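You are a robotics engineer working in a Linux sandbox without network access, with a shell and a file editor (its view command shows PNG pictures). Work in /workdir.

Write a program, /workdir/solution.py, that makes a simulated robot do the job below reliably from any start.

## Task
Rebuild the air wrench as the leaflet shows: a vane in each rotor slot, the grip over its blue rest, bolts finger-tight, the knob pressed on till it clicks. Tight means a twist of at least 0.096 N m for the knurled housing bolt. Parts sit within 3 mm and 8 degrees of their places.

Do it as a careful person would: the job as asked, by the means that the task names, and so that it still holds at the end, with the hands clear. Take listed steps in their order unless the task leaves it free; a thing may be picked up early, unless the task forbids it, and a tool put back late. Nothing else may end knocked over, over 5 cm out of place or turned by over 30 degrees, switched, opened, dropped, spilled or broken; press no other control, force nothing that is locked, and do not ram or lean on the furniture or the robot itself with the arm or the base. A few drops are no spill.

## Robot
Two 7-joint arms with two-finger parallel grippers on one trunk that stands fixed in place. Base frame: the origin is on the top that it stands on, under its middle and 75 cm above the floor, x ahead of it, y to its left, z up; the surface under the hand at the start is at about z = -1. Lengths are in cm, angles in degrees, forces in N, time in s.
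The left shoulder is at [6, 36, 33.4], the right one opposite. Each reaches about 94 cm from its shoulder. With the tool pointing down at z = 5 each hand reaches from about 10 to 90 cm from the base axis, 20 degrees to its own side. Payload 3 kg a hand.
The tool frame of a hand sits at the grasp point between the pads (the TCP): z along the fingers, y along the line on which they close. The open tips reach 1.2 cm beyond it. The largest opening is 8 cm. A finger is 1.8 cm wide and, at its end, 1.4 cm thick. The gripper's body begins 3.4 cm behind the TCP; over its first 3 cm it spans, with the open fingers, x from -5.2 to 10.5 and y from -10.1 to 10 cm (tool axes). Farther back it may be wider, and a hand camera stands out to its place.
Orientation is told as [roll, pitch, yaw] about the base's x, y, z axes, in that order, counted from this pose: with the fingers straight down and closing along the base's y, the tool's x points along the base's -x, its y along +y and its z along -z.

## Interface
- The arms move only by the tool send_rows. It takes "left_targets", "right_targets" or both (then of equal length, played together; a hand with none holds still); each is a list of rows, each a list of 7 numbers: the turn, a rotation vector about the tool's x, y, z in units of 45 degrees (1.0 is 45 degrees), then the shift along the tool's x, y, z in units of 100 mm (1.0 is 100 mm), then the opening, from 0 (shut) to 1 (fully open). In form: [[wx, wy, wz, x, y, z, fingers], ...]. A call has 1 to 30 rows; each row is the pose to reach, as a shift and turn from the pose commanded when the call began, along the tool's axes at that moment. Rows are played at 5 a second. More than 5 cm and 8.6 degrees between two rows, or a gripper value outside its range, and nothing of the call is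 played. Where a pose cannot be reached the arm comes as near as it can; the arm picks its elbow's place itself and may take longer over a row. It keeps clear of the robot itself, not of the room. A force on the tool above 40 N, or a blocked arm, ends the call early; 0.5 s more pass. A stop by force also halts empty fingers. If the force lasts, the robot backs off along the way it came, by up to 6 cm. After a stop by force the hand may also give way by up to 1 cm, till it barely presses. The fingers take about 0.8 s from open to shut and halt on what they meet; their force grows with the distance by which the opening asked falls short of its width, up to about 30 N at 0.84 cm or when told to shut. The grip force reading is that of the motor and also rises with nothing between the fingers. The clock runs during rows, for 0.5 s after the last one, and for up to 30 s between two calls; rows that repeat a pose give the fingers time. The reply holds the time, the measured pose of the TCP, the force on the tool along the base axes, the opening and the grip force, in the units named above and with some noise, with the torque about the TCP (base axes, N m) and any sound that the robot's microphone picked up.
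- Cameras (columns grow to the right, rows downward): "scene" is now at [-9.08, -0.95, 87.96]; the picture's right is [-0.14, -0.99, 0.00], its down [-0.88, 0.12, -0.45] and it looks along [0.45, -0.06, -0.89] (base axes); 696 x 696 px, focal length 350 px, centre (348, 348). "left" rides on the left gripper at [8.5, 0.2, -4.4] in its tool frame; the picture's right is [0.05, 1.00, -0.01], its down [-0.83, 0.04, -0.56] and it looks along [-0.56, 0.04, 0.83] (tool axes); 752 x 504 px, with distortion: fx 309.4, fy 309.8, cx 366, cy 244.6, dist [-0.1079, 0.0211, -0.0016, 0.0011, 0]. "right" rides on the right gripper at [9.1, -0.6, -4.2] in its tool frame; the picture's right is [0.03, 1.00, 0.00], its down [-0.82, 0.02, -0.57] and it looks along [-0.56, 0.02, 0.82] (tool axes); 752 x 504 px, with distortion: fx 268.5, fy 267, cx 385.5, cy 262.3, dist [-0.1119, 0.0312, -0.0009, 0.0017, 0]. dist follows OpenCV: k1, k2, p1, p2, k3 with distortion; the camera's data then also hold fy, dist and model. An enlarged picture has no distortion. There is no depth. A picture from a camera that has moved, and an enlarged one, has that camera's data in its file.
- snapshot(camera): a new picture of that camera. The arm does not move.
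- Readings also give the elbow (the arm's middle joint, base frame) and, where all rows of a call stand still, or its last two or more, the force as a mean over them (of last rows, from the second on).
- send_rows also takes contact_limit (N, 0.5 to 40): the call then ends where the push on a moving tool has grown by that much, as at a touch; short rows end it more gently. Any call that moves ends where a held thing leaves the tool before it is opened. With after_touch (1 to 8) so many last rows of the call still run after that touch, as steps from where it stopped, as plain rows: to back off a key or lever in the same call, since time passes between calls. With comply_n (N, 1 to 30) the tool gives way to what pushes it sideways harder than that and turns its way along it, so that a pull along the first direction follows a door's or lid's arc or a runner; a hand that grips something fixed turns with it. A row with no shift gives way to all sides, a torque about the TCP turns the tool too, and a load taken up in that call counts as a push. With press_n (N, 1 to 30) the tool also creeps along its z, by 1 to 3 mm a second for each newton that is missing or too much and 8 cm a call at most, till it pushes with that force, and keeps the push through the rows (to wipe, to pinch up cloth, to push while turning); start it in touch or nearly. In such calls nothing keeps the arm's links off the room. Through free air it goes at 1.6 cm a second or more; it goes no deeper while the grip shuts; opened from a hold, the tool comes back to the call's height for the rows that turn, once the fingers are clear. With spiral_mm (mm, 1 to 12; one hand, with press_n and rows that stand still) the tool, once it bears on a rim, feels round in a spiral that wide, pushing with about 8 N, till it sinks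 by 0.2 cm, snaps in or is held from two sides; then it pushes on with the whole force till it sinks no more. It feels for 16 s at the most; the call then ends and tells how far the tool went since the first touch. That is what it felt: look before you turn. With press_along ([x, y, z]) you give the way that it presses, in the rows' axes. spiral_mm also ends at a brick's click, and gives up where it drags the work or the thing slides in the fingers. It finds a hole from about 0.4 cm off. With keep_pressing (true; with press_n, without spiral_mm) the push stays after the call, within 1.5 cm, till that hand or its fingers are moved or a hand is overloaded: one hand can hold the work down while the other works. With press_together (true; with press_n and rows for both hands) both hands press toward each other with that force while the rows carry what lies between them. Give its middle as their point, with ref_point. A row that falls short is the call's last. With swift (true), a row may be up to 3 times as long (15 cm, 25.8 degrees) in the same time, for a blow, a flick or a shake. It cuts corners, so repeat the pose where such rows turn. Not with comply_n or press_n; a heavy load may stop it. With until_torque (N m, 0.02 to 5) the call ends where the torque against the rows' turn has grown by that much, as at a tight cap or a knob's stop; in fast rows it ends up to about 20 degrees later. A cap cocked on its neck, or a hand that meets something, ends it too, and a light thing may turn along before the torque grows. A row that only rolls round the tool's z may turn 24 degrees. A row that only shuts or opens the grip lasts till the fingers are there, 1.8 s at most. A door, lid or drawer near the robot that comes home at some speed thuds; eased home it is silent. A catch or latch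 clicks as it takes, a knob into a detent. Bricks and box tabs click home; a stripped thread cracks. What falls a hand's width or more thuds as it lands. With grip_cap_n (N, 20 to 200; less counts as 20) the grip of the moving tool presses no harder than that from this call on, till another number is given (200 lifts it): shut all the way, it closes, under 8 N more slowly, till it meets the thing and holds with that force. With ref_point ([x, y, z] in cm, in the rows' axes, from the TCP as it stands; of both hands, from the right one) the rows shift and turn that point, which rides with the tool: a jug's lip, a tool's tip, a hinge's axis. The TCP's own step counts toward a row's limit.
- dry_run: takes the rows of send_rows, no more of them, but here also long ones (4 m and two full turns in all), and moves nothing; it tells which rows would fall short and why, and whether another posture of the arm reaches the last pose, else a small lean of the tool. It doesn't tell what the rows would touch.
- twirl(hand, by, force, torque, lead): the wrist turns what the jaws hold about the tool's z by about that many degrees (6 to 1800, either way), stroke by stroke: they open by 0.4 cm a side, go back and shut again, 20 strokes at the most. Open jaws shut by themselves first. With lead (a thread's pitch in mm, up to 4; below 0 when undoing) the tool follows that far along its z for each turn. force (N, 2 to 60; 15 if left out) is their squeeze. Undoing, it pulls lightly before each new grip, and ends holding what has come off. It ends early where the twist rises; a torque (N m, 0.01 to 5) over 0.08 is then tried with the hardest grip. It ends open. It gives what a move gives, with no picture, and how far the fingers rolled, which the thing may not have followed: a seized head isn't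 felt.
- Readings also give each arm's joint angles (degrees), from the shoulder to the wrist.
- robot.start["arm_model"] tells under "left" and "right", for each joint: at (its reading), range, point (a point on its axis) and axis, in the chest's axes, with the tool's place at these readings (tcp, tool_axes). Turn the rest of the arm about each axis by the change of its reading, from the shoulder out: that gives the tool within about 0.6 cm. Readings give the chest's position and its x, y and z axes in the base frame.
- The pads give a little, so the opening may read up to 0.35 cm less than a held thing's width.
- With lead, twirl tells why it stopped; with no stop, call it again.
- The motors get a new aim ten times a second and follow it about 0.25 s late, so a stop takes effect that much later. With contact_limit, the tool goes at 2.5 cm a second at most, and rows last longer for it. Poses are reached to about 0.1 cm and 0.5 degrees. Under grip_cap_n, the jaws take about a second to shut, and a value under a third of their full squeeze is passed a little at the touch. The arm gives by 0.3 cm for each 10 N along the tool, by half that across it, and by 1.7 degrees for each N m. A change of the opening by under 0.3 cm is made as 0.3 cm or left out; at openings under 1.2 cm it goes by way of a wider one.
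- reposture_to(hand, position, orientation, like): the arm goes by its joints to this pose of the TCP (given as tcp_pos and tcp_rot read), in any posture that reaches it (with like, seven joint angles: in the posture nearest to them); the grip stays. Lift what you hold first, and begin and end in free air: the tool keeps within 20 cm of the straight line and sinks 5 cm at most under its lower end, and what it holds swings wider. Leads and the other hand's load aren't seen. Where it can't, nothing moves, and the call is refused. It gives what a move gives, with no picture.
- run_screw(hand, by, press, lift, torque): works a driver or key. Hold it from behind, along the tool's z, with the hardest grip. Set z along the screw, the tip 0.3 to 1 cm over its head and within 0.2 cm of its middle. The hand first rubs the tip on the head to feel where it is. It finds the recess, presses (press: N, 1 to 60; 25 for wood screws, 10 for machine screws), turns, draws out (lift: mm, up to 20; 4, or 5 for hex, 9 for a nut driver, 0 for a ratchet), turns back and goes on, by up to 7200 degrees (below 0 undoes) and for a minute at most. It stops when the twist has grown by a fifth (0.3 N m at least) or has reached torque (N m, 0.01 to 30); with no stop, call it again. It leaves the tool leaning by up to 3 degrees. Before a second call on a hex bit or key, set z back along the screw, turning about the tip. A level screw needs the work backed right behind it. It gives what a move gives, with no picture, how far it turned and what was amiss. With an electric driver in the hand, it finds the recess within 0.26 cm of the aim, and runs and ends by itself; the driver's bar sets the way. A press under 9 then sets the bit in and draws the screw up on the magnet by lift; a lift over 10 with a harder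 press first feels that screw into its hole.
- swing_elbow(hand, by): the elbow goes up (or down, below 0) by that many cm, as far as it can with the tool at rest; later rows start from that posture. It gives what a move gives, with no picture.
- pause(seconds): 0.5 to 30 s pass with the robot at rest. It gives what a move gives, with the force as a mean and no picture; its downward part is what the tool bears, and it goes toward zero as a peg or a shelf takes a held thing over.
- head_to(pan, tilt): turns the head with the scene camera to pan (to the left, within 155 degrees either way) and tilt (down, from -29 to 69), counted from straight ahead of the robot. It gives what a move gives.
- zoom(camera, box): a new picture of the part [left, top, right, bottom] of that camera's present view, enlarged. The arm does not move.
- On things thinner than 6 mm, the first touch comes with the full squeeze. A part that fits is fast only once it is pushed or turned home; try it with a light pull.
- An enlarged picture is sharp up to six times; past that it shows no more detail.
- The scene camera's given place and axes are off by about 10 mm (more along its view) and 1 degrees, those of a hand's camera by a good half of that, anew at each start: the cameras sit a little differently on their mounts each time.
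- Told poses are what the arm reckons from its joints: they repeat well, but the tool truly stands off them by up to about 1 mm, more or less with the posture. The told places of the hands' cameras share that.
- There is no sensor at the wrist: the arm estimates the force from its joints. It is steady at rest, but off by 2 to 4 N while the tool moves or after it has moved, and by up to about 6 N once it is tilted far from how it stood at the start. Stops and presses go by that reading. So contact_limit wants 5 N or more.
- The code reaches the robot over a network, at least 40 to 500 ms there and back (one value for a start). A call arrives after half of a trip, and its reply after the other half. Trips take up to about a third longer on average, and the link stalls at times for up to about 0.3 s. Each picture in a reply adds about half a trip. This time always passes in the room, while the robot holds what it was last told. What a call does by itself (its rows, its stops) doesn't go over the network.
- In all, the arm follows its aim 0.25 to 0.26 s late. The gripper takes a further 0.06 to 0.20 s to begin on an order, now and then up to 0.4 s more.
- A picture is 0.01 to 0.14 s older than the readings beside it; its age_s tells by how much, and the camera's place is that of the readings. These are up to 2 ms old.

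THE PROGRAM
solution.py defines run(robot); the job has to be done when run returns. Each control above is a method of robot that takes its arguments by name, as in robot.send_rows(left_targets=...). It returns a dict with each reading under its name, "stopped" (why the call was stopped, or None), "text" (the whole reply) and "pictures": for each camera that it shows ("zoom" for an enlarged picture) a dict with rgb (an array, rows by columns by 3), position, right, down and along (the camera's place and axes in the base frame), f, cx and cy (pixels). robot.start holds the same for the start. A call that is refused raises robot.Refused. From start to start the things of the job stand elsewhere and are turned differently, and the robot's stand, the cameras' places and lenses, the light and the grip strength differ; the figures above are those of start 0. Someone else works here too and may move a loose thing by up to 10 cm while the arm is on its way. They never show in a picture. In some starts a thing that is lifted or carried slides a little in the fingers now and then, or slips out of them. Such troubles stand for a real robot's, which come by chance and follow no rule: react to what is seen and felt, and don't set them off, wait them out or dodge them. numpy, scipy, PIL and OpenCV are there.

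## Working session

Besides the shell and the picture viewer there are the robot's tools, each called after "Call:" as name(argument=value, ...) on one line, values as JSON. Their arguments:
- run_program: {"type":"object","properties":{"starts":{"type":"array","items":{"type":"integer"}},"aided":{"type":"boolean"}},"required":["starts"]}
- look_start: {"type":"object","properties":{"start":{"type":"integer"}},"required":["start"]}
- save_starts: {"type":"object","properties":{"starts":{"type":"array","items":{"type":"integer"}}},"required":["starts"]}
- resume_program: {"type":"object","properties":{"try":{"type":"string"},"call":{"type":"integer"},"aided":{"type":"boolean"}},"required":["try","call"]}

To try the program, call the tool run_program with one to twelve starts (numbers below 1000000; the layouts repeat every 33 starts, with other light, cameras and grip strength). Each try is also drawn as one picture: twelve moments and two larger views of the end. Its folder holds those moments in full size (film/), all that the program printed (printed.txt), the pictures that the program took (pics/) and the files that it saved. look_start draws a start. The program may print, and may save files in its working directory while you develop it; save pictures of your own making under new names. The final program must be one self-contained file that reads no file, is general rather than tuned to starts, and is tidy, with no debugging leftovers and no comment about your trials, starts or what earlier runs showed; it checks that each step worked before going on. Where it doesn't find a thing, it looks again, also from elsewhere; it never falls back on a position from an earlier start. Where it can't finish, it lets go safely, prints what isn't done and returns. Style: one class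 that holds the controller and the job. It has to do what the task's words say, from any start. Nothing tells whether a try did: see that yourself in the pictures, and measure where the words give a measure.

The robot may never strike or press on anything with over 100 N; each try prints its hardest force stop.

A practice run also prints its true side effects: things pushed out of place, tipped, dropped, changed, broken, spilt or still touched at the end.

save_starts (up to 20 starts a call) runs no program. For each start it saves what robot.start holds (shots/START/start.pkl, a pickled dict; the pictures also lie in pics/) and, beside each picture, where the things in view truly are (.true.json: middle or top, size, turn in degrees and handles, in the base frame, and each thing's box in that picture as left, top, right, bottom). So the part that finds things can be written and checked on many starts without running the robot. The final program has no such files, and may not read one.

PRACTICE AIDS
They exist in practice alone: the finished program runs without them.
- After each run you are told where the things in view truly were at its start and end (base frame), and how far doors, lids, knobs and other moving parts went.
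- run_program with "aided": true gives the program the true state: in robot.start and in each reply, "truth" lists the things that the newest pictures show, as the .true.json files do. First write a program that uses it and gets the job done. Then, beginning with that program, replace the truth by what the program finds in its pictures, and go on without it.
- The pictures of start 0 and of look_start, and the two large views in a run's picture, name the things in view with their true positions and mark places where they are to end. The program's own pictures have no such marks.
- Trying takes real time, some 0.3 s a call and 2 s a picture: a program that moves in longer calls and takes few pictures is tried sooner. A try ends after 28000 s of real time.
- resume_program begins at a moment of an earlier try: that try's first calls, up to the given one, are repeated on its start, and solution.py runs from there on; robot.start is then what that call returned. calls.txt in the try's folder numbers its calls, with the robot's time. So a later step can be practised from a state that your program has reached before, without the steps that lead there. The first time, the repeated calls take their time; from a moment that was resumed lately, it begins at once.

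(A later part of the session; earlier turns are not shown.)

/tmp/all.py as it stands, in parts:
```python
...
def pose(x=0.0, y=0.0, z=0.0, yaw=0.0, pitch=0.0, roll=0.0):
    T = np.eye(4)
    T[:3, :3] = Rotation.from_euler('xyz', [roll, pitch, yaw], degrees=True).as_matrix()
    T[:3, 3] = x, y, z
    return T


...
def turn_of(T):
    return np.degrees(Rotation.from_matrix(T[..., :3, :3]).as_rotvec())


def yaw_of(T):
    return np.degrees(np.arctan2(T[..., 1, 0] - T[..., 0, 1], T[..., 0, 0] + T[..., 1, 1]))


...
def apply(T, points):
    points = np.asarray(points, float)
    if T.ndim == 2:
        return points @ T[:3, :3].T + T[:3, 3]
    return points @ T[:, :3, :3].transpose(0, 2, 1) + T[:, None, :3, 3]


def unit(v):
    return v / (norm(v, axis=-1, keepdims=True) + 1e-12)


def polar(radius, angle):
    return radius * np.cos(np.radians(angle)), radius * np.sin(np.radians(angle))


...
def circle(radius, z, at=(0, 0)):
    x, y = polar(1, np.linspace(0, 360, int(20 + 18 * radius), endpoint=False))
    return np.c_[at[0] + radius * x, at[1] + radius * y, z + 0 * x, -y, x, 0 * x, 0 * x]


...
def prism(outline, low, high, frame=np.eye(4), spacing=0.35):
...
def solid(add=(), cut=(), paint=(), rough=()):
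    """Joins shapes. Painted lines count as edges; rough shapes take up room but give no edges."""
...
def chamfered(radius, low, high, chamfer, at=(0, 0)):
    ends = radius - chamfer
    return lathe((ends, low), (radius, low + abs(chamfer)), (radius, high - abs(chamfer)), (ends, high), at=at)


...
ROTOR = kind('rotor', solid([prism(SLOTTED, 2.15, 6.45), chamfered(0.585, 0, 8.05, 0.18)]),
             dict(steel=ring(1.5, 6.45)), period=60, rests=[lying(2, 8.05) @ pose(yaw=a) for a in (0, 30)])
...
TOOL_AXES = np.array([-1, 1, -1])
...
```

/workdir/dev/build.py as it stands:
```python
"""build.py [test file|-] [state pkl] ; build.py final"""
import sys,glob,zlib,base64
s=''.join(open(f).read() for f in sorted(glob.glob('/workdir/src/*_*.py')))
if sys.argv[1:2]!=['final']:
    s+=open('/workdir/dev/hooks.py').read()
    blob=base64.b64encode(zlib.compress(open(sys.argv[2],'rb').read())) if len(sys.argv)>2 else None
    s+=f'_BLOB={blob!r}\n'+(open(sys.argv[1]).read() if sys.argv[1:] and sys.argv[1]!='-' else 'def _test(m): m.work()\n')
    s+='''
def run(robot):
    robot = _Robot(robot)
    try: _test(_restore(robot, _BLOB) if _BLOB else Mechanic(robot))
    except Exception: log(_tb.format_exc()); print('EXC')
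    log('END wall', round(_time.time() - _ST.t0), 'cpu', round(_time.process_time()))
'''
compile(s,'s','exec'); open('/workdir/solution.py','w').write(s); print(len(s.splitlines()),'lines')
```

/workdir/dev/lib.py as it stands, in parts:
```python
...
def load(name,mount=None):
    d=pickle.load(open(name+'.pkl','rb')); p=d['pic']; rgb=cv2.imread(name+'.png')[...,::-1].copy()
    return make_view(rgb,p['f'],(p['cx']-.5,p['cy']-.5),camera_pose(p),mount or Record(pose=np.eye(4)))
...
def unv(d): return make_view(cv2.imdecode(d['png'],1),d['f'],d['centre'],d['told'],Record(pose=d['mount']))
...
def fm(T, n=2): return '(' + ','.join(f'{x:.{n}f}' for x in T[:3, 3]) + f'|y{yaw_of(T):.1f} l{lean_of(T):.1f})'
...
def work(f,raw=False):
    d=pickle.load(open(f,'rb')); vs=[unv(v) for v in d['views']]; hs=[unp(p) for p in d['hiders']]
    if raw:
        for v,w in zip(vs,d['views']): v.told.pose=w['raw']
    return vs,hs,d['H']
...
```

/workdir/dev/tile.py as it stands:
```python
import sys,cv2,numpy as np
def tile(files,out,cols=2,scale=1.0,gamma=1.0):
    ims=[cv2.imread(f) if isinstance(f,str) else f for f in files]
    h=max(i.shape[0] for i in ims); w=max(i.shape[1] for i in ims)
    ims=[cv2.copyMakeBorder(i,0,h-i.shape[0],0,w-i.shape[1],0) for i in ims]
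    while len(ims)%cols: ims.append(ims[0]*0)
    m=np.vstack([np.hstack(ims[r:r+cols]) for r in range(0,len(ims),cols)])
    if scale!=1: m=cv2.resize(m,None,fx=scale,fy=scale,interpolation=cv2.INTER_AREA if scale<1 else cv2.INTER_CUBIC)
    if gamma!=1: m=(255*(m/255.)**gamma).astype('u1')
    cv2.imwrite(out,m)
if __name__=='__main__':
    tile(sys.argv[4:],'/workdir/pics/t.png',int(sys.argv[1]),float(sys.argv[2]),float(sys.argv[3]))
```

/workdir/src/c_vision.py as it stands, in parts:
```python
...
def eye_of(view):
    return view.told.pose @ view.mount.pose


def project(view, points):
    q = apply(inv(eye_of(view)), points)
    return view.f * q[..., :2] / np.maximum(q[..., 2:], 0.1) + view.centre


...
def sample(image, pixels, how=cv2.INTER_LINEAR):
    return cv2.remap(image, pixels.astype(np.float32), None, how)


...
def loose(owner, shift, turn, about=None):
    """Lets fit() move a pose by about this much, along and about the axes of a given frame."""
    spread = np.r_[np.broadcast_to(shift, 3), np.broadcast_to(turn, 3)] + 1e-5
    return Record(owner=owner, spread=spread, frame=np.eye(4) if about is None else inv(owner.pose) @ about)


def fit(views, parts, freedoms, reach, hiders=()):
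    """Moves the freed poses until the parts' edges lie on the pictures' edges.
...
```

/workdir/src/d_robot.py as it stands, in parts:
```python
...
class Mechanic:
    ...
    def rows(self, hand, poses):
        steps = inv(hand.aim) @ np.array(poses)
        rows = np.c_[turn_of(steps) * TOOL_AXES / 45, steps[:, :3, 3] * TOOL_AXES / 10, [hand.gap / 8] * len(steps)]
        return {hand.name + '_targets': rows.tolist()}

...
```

```bash
cd /workdir; cat runs/018_start3/log.txt | cut -c1-250; ls runs/018_start3
```

```text
[347 511s] ===== vane 5 wall 1
[352 518s] plan vane (22.04,4.55,-0.22|y176.8 l0.5) right cost 2.4 w0.25 pick (21.6,4.5,4.4|y-3.2 l0.5) put (36.1,5.7,10.5|y179.8 l0.0) lift 0.99
[359 529s] close True (22.23,4.59,-0.30|y177.3 l3.2) chg (-0.18,-0.05,-0.09|-1.8,2.0,0.5) sup 0.42
[364 537s]   dry right right hand would fall short: row 11, 12 (row 11: the arm would meet the robot's body; short by 0.3 cm and 75.0 degrees; another posture of the arm reaches the last pose)
[365 537s]   dry right right hand would fall short: row 11, 12 (row 11: the arm would meet the robot's body; short by 0.6 cm and 74.0 degrees; another posture of the arm reaches the last pose)
[366 537s]   dry right right hand would fall short: row 6, 7, 8, 9, 10, 11, 12 (row 6: the arm would meet the robot's body; short by 1.2 cm and 82.0 degrees; another posture of the arm reaches the last pose)
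[366 537s] Traceback (most recent call last):
  File "solution.py", line 1462, in run
    try: _test(_restore(robot, _BLOB) if _BLOB else Mechanic(robot))
         ~~~~~^^^^^^^^^^^^^^^^^^^^^^^^^^^^^^^^^^^^^^^^^^^^^^^^^^^^^^
  File "solution.py", line 1458, in _test
    def _test(m): m.work()
                  ~~~~~~^^
  File "solution.py", line 1365, in work
    self.install(kind)
    ~~~~~~~~~~~~^^^^^^
  File "solution.py", line 1413, in new
    r = old(*a, **k)
  File "solution.py", line 1354, in install
    self.insert(way)
    ~~~~~~~~~~~^^^^^
  File "solution.py", line 1296, in insert
    raise LookupError(f'the arm did not get to the wrench with the {kind.name}')
LookupError: the arm did not get to the wrench with the vane

[366 537s] END wall 18 cpu 2
c0359.pkl
calls.txt
film
film.png
log.txt
o0359_closevane.jpg
pics
printed.txt
s05_510.9.pkl
solution.py
```

```bash
cd /workdir; tail -22 runs/018_start3/calls.txt | cut -c1-200; ls runs/018_start3/film
```

```text
345 509.3 s zoom
346 509.6 s zoom
347 510.9 s pause
348 511.4 s dry_run
349 514.7 s send_rows
350 517.8 s send_rows
351 518.1 s dry_run
352 518.3 s dry_run
353 518.6 s dry_run
354 521.7 s send_rows
355 524.4 s send_rows
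356 524.6 s zoom
357 525.0 s dry_run
358 529.3 s send_rows
359 529.5 s zoom
360 531.1 s send_rows
361 533.2 s send_rows
362 534.7 s send_rows
363 536.8 s send_rows
364 537.2 s dry_run
365 537.4 s dry_run
366 537.6 s dry_run
00_509s.png
01_509s.png
02_509s.png
03_537s.png
04_537s.png
05_537s.png
06_537s.png
07_537s.png
08_537s.png
09_538s.png
10_538s.png
11_538s.png
```

View /workdir/runs/018_start3/film.png

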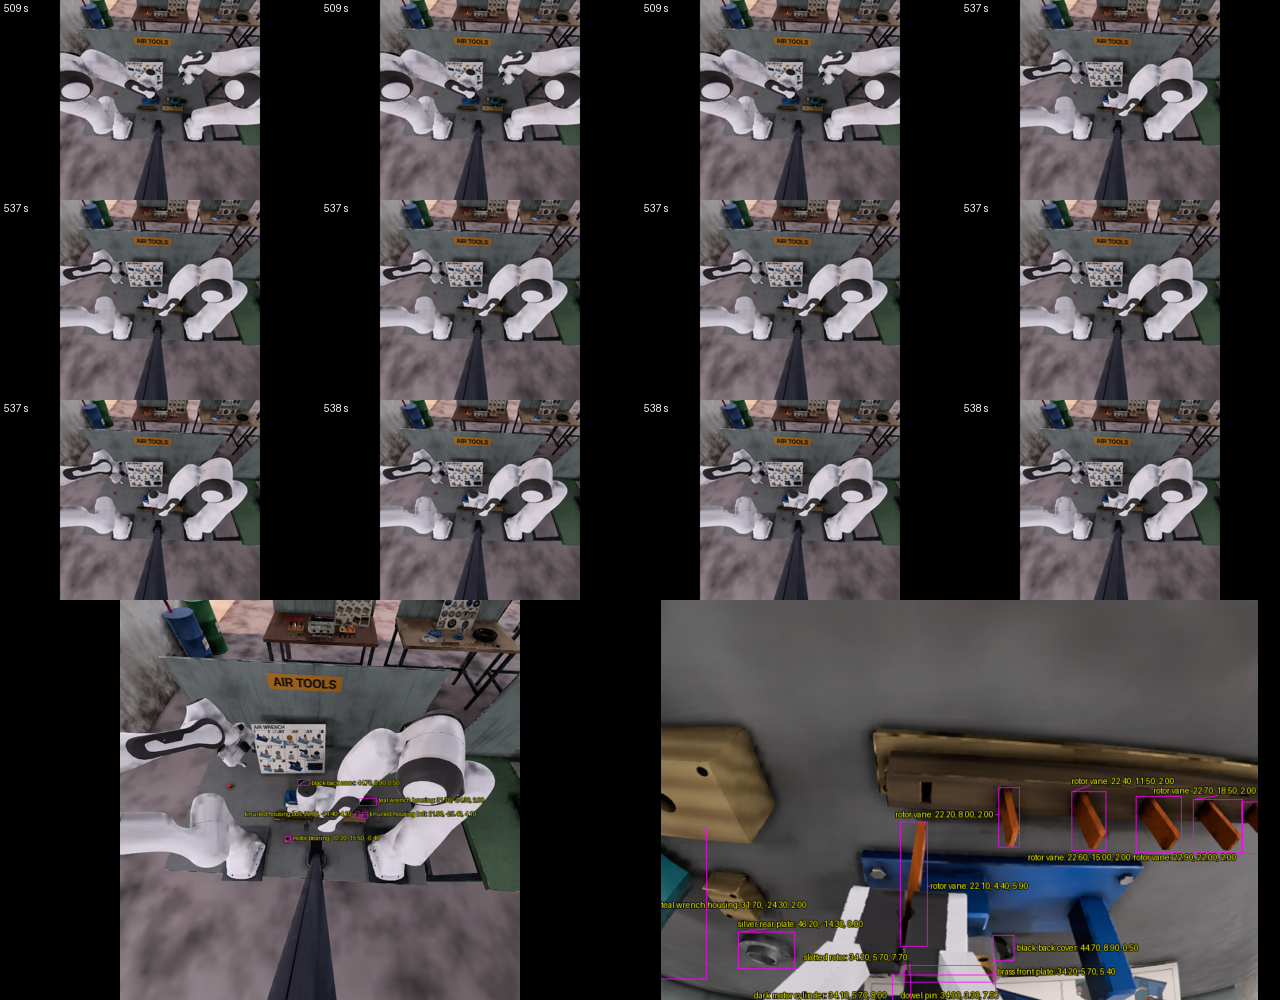

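```bash
cd /workdir; python3 - <<'E'
p='src/d_robot.py'; s=open(p).read()
s=s.replace("""        rows = np.c_[turn_of(steps) * TOOL_AXES / 45, steps[:, :3, 3] * TOOL_AXES / 10, [hand.gap / 8] * len(steps)]
""","""        turns = turn_of(steps)
        for before, turn in zip(turns, turns[1:]):
            if norm(turn - before) > 180:
                turn -= 360 * unit(turn)
        rows = np.c_[turns * TOOL_AXES / 45, steps[:, :3, 3] * TOOL_AXES / 10, [hand.gap / 8] * len(steps)]
""")
open(p,'w').write(s)
E
cd dev; python3 build.py - ../runs/016_start3/s05_508.9.pkl
```

```text
1468 lines
```

Call:
resume_program(try="016_start3", call=346)

```text
start 3: the program ran to its end; ended at 960 s after 355 calls; force stops 0; side effects: wrench vane is still touched; picture: runs/019_start3/film.png
truly, at the start (base frame, cm): motor bearing middle [29.0, 23.2, -0.4], turned -46.0 degrees; brass front plate middle [28.6, 36.6, -0.4], turned 57.0 degrees; slotted rotor middle [27.6, -1.1, 3.3], turned -30.0 degrees; dark motor cylinder middle [41.3, 24.5, 1.4], turned 147.0 degrees; silver rear plate middle [46.2, -14.3, 0.0], turned 74.0 degrees; motor bearing middle [10.2, 15.5, -0.4], turned -30.0 degrees; teal wrench housing middle [31.7, -24.3, 2.0], turned 93.0 degrees; black back cover middle [44.7, 8.9, 0.5], turned 72.0 degrees; knurled housing bolt middle [22.2, -17.4, 4.1], turned -93.0 degrees; knurled housing bolt middle [22.0, -21.4, 4.1], turned -93.0 degrees; knurled housing bolt middle [21.8, -25.4, 4.1], turned -93.0 degrees; red power knob middle [42.1, 53.9, 0.0], turned -165.0 degrees; leaflet middle [61.9, 16.2, 12.1], turned -88.0 degrees
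truly, at the end (base frame, cm): dowel pin middle [34.0, 3.3, 7.5], turned -128.0 degrees; brass front plate middle [34.2, 5.7, 5.4], turned -93.0 degrees; slotted rotor middle [34.1, 5.7, 7.7], turned -30.0 degrees; dark motor cylinder middle [34.0, 5.7, 8.0], turned -88.0 degrees; rotor vane middle [22.9, 22.0, 2.0], turned -3.0 degrees; rotor vane middle [33.4, 4.6, 13.1], turned 65.0 degrees; rotor vane middle [32.5, 5.7, 8.0], turned 179.0 degrees; rotor vane middle [33.4, 7.1, 8.0], turned -60.0 degrees; rotor vane middle [35.1, 7.3, 8.0], turned 59.0 degrees; rotor vane middle [35.7, 5.7, 8.0], turned 179.0 degrees; silver rear plate middle [46.2, -14.3, 0.0], turned 74.0 degrees; motor bearing middle [10.2, 15.5, -0.4], turned -30.0 degrees; teal wrench housing middle [31.7, -24.3, 2.0], turned 93.0 degrees; black back cover middle [44.7, 8.9, 0.5], turned 72.0 degrees; knurled housing bolt middle [22.2, -17.4, 4.1], turned -93.0 degrees; knurled housing bolt middle [22.0, -21.4, 4.1], turned -93.0 degrees
EXC
```

```bash
cd /workdir; dev/lg 019_start3 200
```

```text
[347 511s] ===== vane 5 wall 1
[352 518s] plan vane (22.04,4.55,-0.22|y176.8 l0.5) right cost 2.4 w0.25 pick (21.6,4.5,4.4|y-3.2 l0.5) put (36.1,5.7,10.5|y179.8 l0.0) lift 0.99
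[359 529s] close True (21.97,4.47,-0.22|y-178.9 l0.3) chg (0.07,0.08,-0.00|0.6,-0.4,4.4) sup 0.40
[368 546s] load chg 0.17 [ 0.2 -0.1  0.7] sup 0.58 nose 0.70 0.05 0.09
[372 550s] load chg 0.08 [ 0.  0. -5.] sup 0.66 nose 0.71 0.03 0.1
[378 558s]   push 4N left -0.01: 5.15/0 4.49/1 xy [-0.12  1.62] F [2. 1. 0.]
[380 558s] load chg 0.09 [ 0.   0.2 -0.1] sup 0.64 nose 0.74 0.03 0.1
[390 571s]   push 7N left 0.05: 4.09/1 1.54/0 xy [-0.11  1.58] F [ 2.  3. -1.]
[390 571s] let go at (-0.11,1.58,1.54|y91.5 l0.1) F [-0.4, 0.3, -1.1]
[395 575s] SEATED vane (0.00,0.14,-0.01|1.6,0.5,1.0) in nose (-0.23,1.56,0.49|y92.8 l1.7) sup 0.53
[395 575s] ===== vane 6 wall 67
[397 575s] plan vane (22.17,7.86,-0.23|y176.9 l2.2) right cost 3.7 w0.25 pick (22.6,8.0,4.4|y-3.1 l2.2) put (35.1,7.5,10.5|y60.2 l0.0) lift 1.00
[404 588s] close True (22.17,8.02,-0.23|y-178.7 l0.4) chg (0.00,-0.15,0.00|-2.4,0.5,4.4) sup 0.43
[412 600s] load chg 0.22 [-0.1 -0.9 -0.1] sup 0.52 nose 0.70 0.04 0.08
[416 604s] load chg 0.20 [-0.4  0.9 -4.2] sup 0.49 nose 0.73 0.02 0.08
[422 611s] load chg 0.08 [ 0.2 -0.2  0. ] sup 0.48 nose 0.71 0.03 0.09
[427 618s]   push 4N left -0.02: 5.05/-0 4.48/-0 xy [-1.48  0.81] F [0. 1. 1.]
[429 618s] load chg 0.18 [-0.3  1.5  0.8] sup 0.40 nose 0.71 0.04 0.08
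[442 634s]   push 7N left 0.18: 4.33/-0 1.68/6 1.68/11 1.69/0 xy [-1.45  0.81] F [-1. -1. 10.]
[442 634s] let go at (-1.45,0.81,1.69|y-27.9 l0.2) F [1.3, 1.9, 1.1]
[447 638s] SEATED vane (0.05,-0.02,0.19|0.1,2.3,-1.6) in nose (-1.53,0.82,0.69|y150.5 l2.3) sup 0.39
[447 638s] ===== vane 7 wall 157
[451 645s] plan vane (22.34,11.47,-0.23|y177.1 l0.2) left cost 4.6 w0.25 pick (22.2,11.5,4.3|y-3.0 l20.1) put (33.3,7.3,10.4|y-62.1 l20.0) lift 1.28
[457 655s] close True (22.28,11.56,-0.13|y179.1 l1.0) chg (0.07,-0.09,0.09|-0.5,-0.8,2.1) sup 0.44
[465 667s] load chg 0.20 [-1.2 -2.9  0.3] sup 0.57 nose 0.68 0.04 0.08
[469 671s] load chg 0.08 [0.2 0.2 0.2] sup 0.53 nose 0.69 0.05 0.08
[474 678s]   push 4N left 0.01: 5.08/-0 4.51/0 xy [-1.5  -0.83] F [ 1.  1. -1.]
[476 678s] load chg 0.18 [-0.5  0.3 -0.2] sup 0.49 nose 0.71 0.04 0.1
[490 695s]   push 7N left 0.10: 4.36/-0 1.89/4 1.88/6 1.88/9 1.89/0 xy [-1.49 -0.84] F [-0.  5. 14.]
[490 695s] let go at (-1.49,-0.84,1.89|y-149.9 l0.1) F [-1.2, 1.8, 3.8]
[495 699s] SEATED vane (0.00,-0.07,0.00|-1.4,-0.1,-0.2) in nose (-1.53,-0.75,0.50|y-150.1 l1.5) sup 0.48
[495 699s] ===== vane 8 wall 262
[500 708s] plan vane (22.50,14.98,-0.17|y-0.5 l0.2) right cost 3.3 w0.25 pick (22.9,15.0,4.4|y179.5 l0.2) put (32.0,5.9,10.5|y-4.0 l0.0) lift 1.00
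[507 718s] close True (22.46,14.82,-0.34|y-2.1 l2.4) chg (-0.03,-0.16,-0.17|-2.3,-0.1,-1.7) sup 0.46
[519 742s] load chg 0.24 [-0.2  0.5 -4.6] sup 0.50 nose 0.70 0.04 0.07
[523 746s] load chg 0.06 [-0.2 -0.6  0.9] sup 0.55 nose 0.70 0.07 0.07
[529 755s]   push 4N left -0.07: 5.14/-1 4.44/0 xy [-0.02 -1.62] F [-0.  1. -2.]
[531 755s] load chg 0.41 [-0.   0.1  3. ] sup 0.54 nose 0.72 0.1 0.07
[534 758s] load chg 0.44 [-0.4  0.2 -1.6] sup 0.52 nose 0.70 0.04 0.08
[537 760s] load chg 0.05 [ 0.4 -0.2 -1.7] sup 0.52 nose 0.70 0.04 0.07
[542 768s]   push 4N left 0.02: 5.15/0 4.52/-0 xy [-0.04 -1.69] F [-0.  2. -1.]
[544 768s] load chg 0.14 [-0.3  0.5  3.9] sup 0.54 nose 0.71 0.08 0.07
[557 784s]   push 7N left 0.16: 4.33/0 1.66/5 1.66/9 1.67/0 xy [-0.06 -1.66] F [-2. -3.  9.]
[557 784s] let go at (-0.06,-1.66,1.67|y-89.5 l0.1) F [0.1, 0.2, 0.0]
[562 788s] SEATED vane (0.04,0.05,0.00|1.9,0.2,-1.5) in nose (0.02,-1.70,0.50|y-90.9 l2.0) sup 0.46
[562 788s] ===== vane 9 wall 429
[567 797s] plan vane (22.66,18.41,-0.17|y177.3 l1.0) right cost 4.4 w0.25 pick (22.4,18.5,4.4|y-2.8 l10.3) put (33.1,4.2,10.4|y56.2 l10.0) lift 1.61
[573 807s] close True (22.74,18.29,-0.33|y177.8 l3.1) chg (-0.08,0.11,-0.16|2.1,0.9,0.5) sup 0.39
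[584 825s] load chg 0.33 [ 0.5  1.6 -3.3] sup 0.47 nose 0.70 0.03 0.08
[589 831s] load chg 0.42 [-0.  -5.1 -1.6] sup 0.43 nose 0.69 0.03 0.09
[595 838s] load chg 0.19 [ 0.2 -0.9 -0.5] sup 0.47 nose 0.71 0.01 0.09
[601 845s] load chg 0.14 [ 0.1  0.9 -0.1] sup 0.48 nose 0.71 0.03 0.09
[605 849s] load chg 0.07 [-0.1 -1.1  0.2] sup 0.45 nose 0.70 0.03 0.09
[610 856s]   push 4N left 0.33: 5.15/1 4.83/4 4.84/0 xy [ 1.29 -0.78] F [2. 1. 4.]
[613 857s] load chg 0.15 [-0.4  0.8  0.1] sup 0.44 nose 0.69 0.04 0.07
[618 863s] load chg 0.11 [ 0.3  0.1 -0. ] sup 0.45 nose 0.71 0.03 0.08
[624 870s] load chg 0.10 [-0.1 -1.3  0.1] sup 0.43 nose 0.70 0.03 0.09
[628 874s] load chg 0.16 [ 0.4  2.4 -0.2] sup 0.47 nose 0.71 0.02 0.09
[636 883s] load chg 0.05 [-0.1  0.1  0.2] sup 0.46 nose 0.70 0.03 0.09
[641 890s]   push 4N left 0.04: 5.20/0 4.89/4 4.54/-1 xy [ 1.33 -0.75] F [-1.  1.  5.]
[643 890s] load chg 0.09 [-0.2 -0.9 -0.3] sup 0.40 nose 0.69 0.02 0.1
[653 904s]   push 7N left 0.29: 4.19/-2 2.42/6 2.40/12 2.42/0 xy [ 1.33 -0.68] F [-1.  0.  9.]
[656 907s] load chg 0.07 [-0.1 -0.1  0. ] sup 0.47 nose 0.71 0.03 0.08
[659 909s] load chg 0.10 [-0.2 -1.2  0.4] sup 0.45 nose 0.70 0.01 0.09
[664 915s] load chg 0.05 [ 0.1 -1.2 -0.2] sup 0.43 nose 0.71 0.04 0.09
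[670 924s]   push 4N left 0.29: 5.13/-0 4.78/6 4.78/0 xy [ 1.22 -0.66] F [ 1. -0.  5.]
[673 925s] load chg 0.16 [-0.1  2.8  0.1] sup 0.45 nose 0.70 0.03 0.08
[681 935s] load chg 0.22 [ 0.3 -2.4 -0.5] sup 0.45 nose 0.71 0.02 0.1
[688 943s] load chg 0.26 [0.2 3.  0.2] sup 0.46 nose 0.69 0.02 0.07
[695 951s] load chg 0.08 [-0.3 -1.3  0.6] sup 0.43 nose 0.70 0.04 0.1
[700 958s]   push 4N left 0.34: 5.13/1 4.84/5 4.84/0 xy [ 1.3  -0.67] F [ 0.  4. -2.]
RuntimeError: the vane does not go in

[701 960s] END wall 725 cpu 48
```

```bash
cd /workdir/runs/019_start3; ls o*; python3 -c "
import cv2;print(cv2.imread('o0584_loadvane.jpg').shape)"; python3 ../../dev/tile.py 1 1 1 o0584_loadvane.jpg o0589_loadvane.jpg o0573_closevane.jpg
```

```text
o0359_closevane.jpg
o0368_loadvane.jpg
o0372_loadvane.jpg
o0380_loadvane.jpg
o0395_seatvane.jpg
o0404_closevane.jpg
o0412_loadvane.jpg
o0416_loadvane.jpg
o0422_loadvane.jpg
o0429_loadvane.jpg
o0447_seatvane.jpg
o0457_closevane.jpg
o0465_loadvane.jpg
o0469_loadvane.jpg
o0476_loadvane.jpg
o0495_seatvane.jpg
o0507_closevane.jpg
o0519_loadvane.jpg
o0523_loadvane.jpg
o0531_loadvane.jpg
o0534_loadvane.jpg
o0537_loadvane.jpg
o0544_loadvane.jpg
o0562_seatvane.jpg
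o0573_closevane.jpg
o0584_loadvane.jpg
o0589_loadvane.jpg
o0595_loadvane.jpg
o0601_loadvane.jpg
o0605_loadvane.jpg
o0613_loadvane.jpg
o0618_loadvane.jpg
o0624_loadvane.jpg
o0628_loadvane.jpg
o0636_loadvane.jpg
o0643_loadvane.jpg
o0656_loadvane.jpg
o0659_loadvane.jpg
o0664_loadvane.jpg
o0673_loadvane.jpg
o0681_loadvane.jpg
o0688_loadvane.jpg
o0695_loadvane.jpg
(503, 1504, 3)
```

View /workdir/pics/t.png

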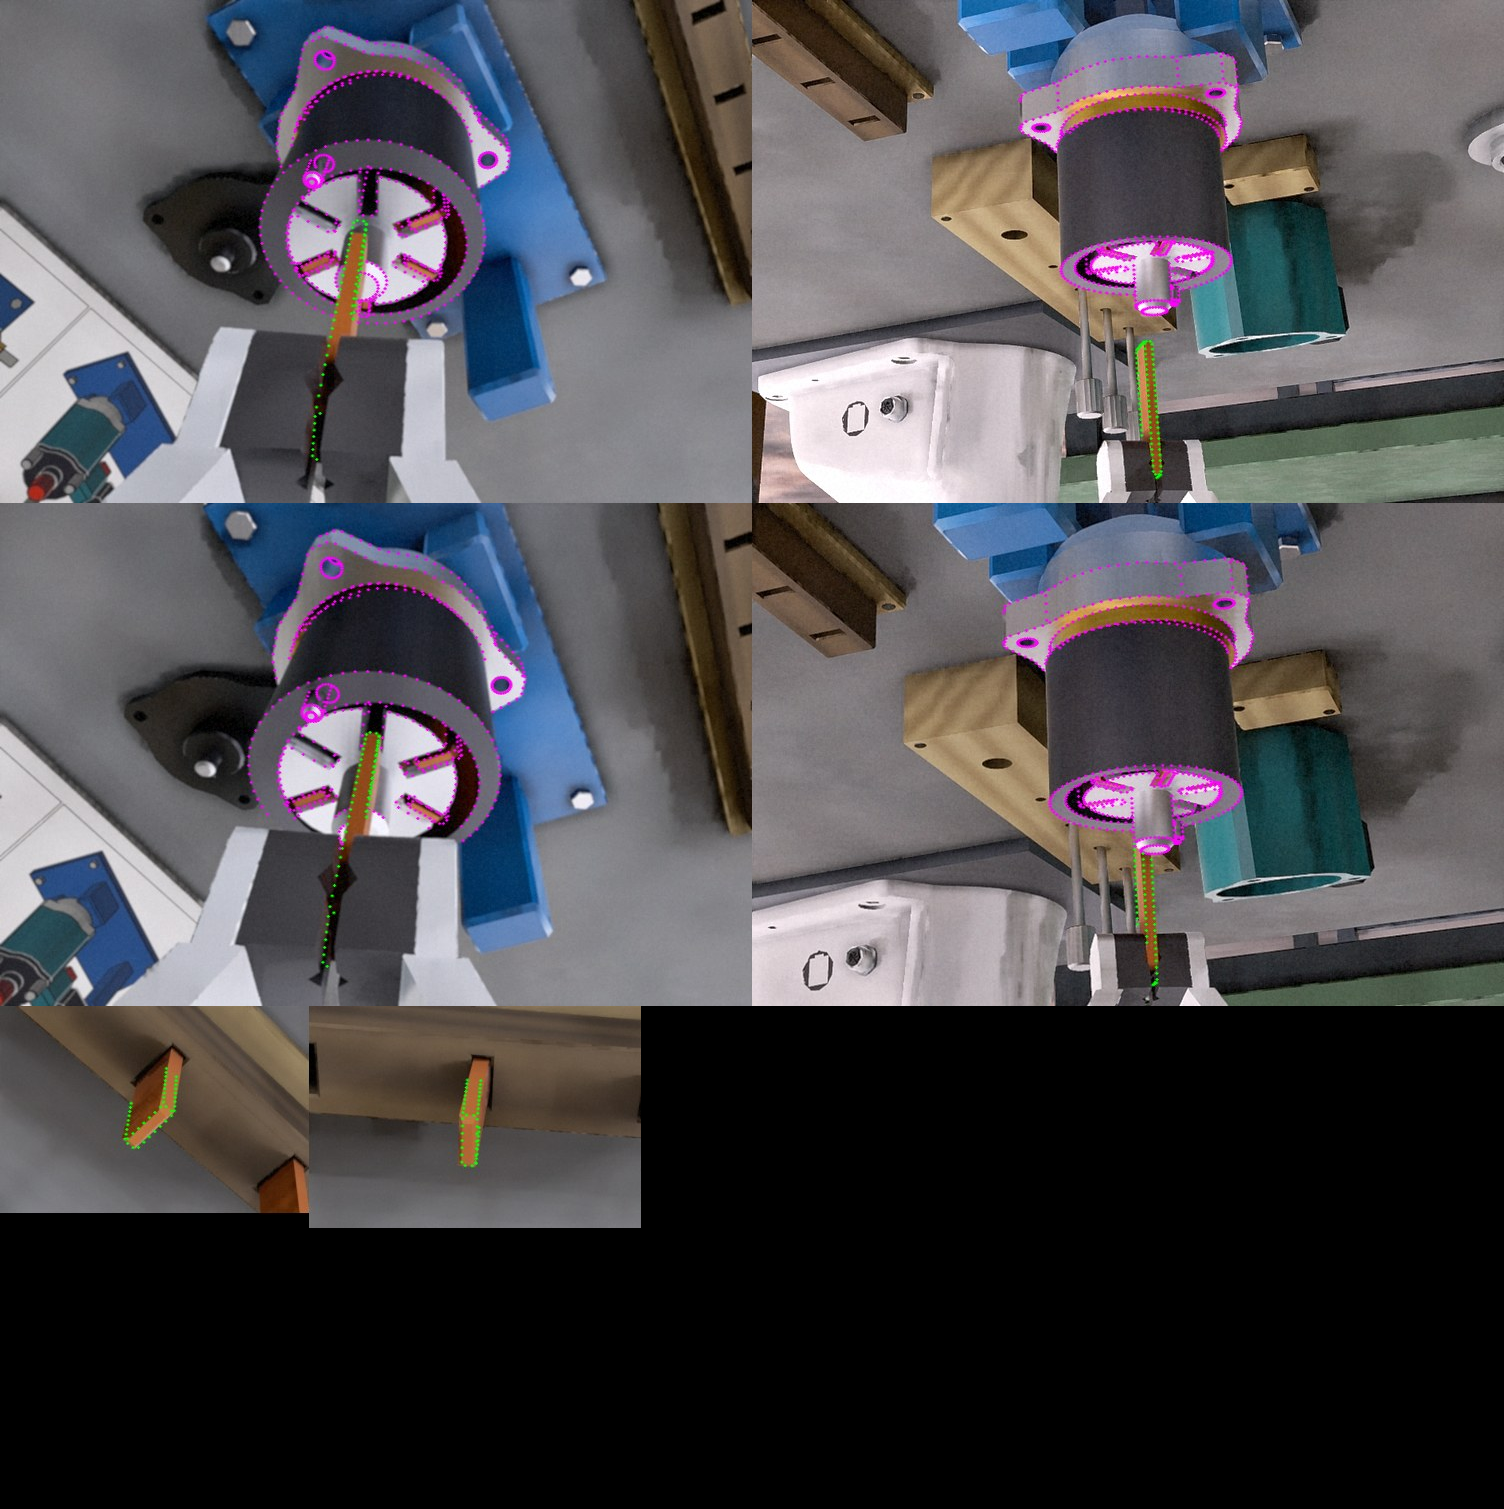

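```bash
cd /workdir/dev; cat > t7.py <<'E'
from lib import *
# top-down rectified look at the rotor top
ims=[]
for f in sys.argv[1:]:
    vs,hs,H=work(f); r=[h for h in hs if h.kind is ROTOR][0]
    g=np.stack(np.meshgrid(np.arange(-2.5,2.5,.01),-np.arange(-2.5,2.5,.01),6.45),-1)[:,:,0]
    im=sample(vs[0].rgb,project(vs[0],apply(r.pose,g)),cv2.INTER_CUBIC)[...,::-1].copy()
    for p in ROTOR.shape.edges:
        if abs(p[2]-6.45)<.01 and p[6]==0: cv2.circle(im,(int(250+p[0]*100),int(250-p[1]*100)),1,(0,255,0),-1)
    ims.append(im); print(fm(inv(hs[0].pose)@r.pose))
cv2.imwrite('/workdir/pics/t.png',np.vstack([np.hstack(ims[:3]),np.hstack(ims[3:])]))
E
R=../runs/019_start3; python3 t7.py $R/w0368.pkl $R/w0395.pkl $R/w0412.pkl $R/w0447.pkl $R/w0495.pkl $R/w0584.pkl
```

```text
(-0.04,-0.01,-1.61|y91.8 l0.3)
(-0.02,-0.03,-1.61|y93.1 l0.6)
(-0.02,-0.03,-1.61|y92.2 l0.3)
(-0.03,-0.00,-1.61|y90.8 l0.3)
(-0.08,0.01,-1.61|y88.9 l0.2)
(-0.05,0.02,-1.61|y90.0 l0.2)
```

View /workdir/pics/t.png

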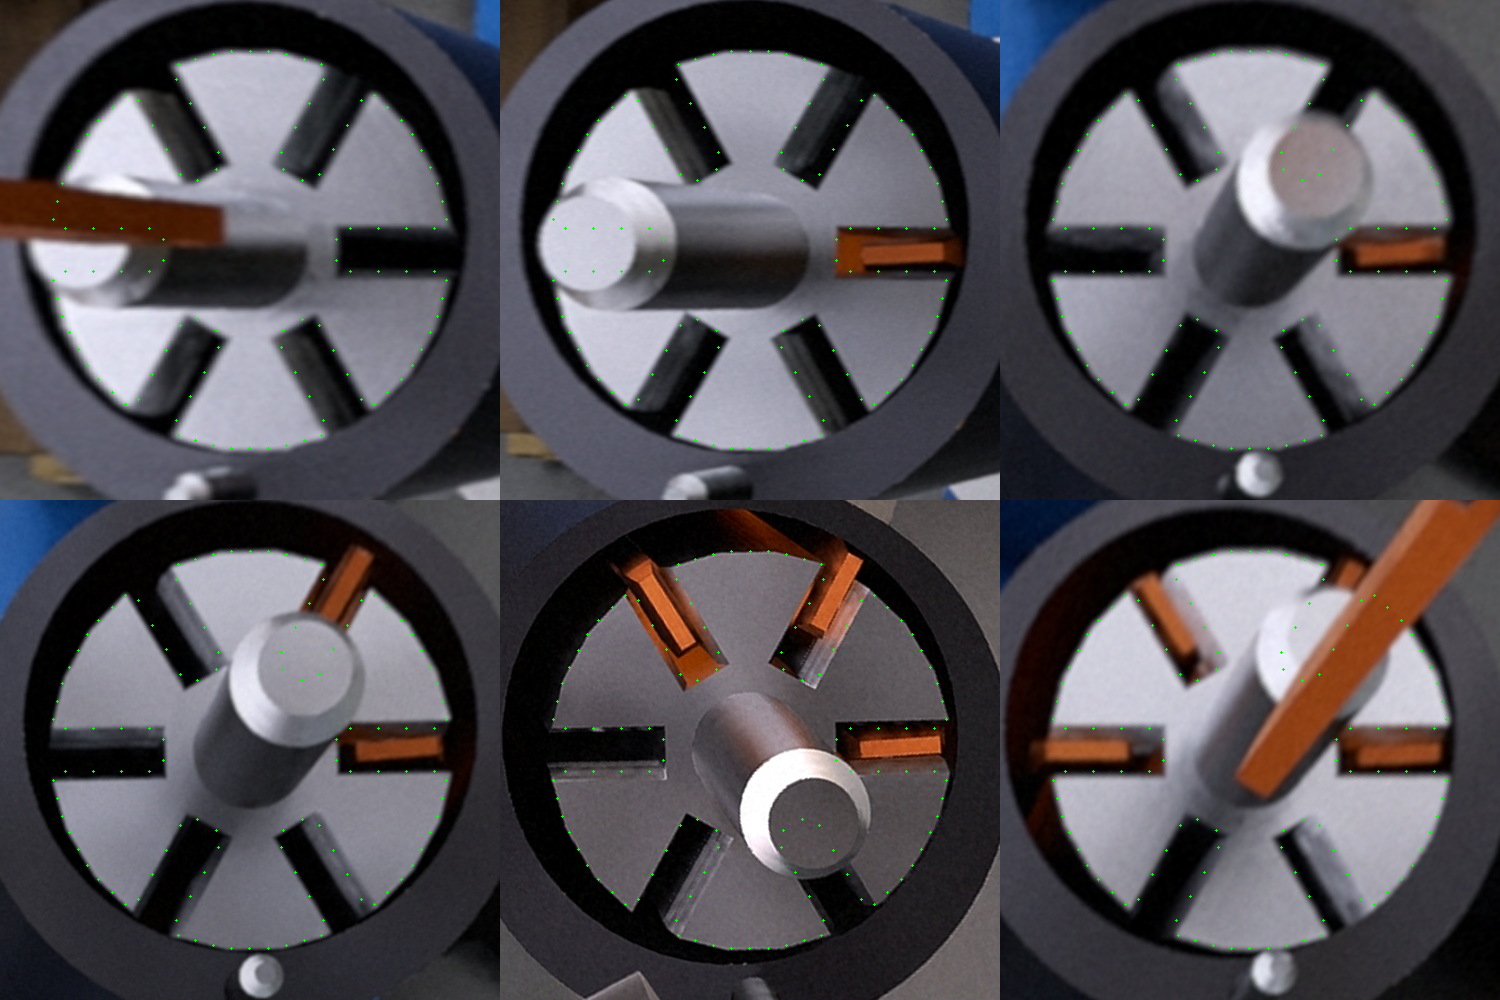

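```bash
cd /workdir/dev; cat > t8.py <<'E'
from lib import *
R='../runs/019_start3/'
for hw in (.218,.245,.26,.275):
  for r0 in (.862,):
    S=[apply(pose(yaw=a), (x, y, 0))[:2] for a in range(0, 360, 60) for x, y in [(1.985, -hw), (r0, -hw), (r0, hw), (1.985, hw), polar(2, 22), polar(2, 38)]]
    ROTOR.shape=solid([prism(S, 2.15, 6.45,spacing=.2), chamfered(0.585, 0, 8.05, 0.18)])
    out=[]
    for f in '0368 0395 0412 0447 0495 0584 0656'.split():
        vs,hs,H=work(R+f'w{f}.pkl'); r=[h for h in hs if h.kind is ROTOR][0]
        fit(vs[:1],[r],[loose(r,(.1,.1,0),(0,0,3))],.15,hs); out.append(f'{yaw_of(inv(hs[0].pose)@r.pose):.1f}/{r.support:.2f}')
    print(hw,r0,*out)
ims=[]
for f in ('0359','0404','0457','0507','0573'):
    vs,p,b=pickle.load(open(R+f'c{f}.pkl','rb')); v=unv(vs[0]); u=project(v,apply(p['pose'],(0,0,3.9))).astype(int)
    ims.append(cv2.resize(v.rgb[u[1]-45:u[1]+45,u[0]-45:u[0]+45,::-1],(300,300),interpolation=cv2.INTER_CUBIC))
for f in ('0368','0412','0465','0519','0523'):
    vs,hs,H=work(R+f'w{f}.pkl'); v=vs[1]; u=project(v,apply(hs[-4].pose,(0,0,.3))).astype(int)
    ims.append(cv2.resize(v.rgb[u[1]-25:u[1]+25,u[0]-25:u[0]+25,::-1],(300,300),interpolation=cv2.INTER_CUBIC)); print(v.f/norm(eye_of(v)[:3,3]-hs[-4].pose[:3,3]))
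cv2.imwrite('/workdir/pics/t.png',np.vstack([np.hstack(ims[:5]),np.hstack(ims[5:])]))
E
OMP_NUM_THREADS=1 python3 t8.py
```

```text
0.218 0.862 91.8/0.50 93.3/0.44 92.2/0.47 90.7/0.42 91.6/0.52 89.9/0.44 91.9/0.46
0.245 0.862 91.6/0.54 92.3/0.58 92.3/0.51 92.0/0.54 90.1/0.57 90.1/0.53 92.1/0.55
0.26 0.862 91.5/0.47 92.2/0.54 92.4/0.45 92.0/0.53 90.2/0.64 90.1/0.47 92.0/0.49
0.275 0.862 91.6/0.39 91.4/0.46 93.5/0.41 92.6/0.45 90.2/0.61 90.9/0.41 91.4/0.43
32.13934534531751
33.555391577195294
28.91159733568266
30.626814533643962
34.40385060654128
```

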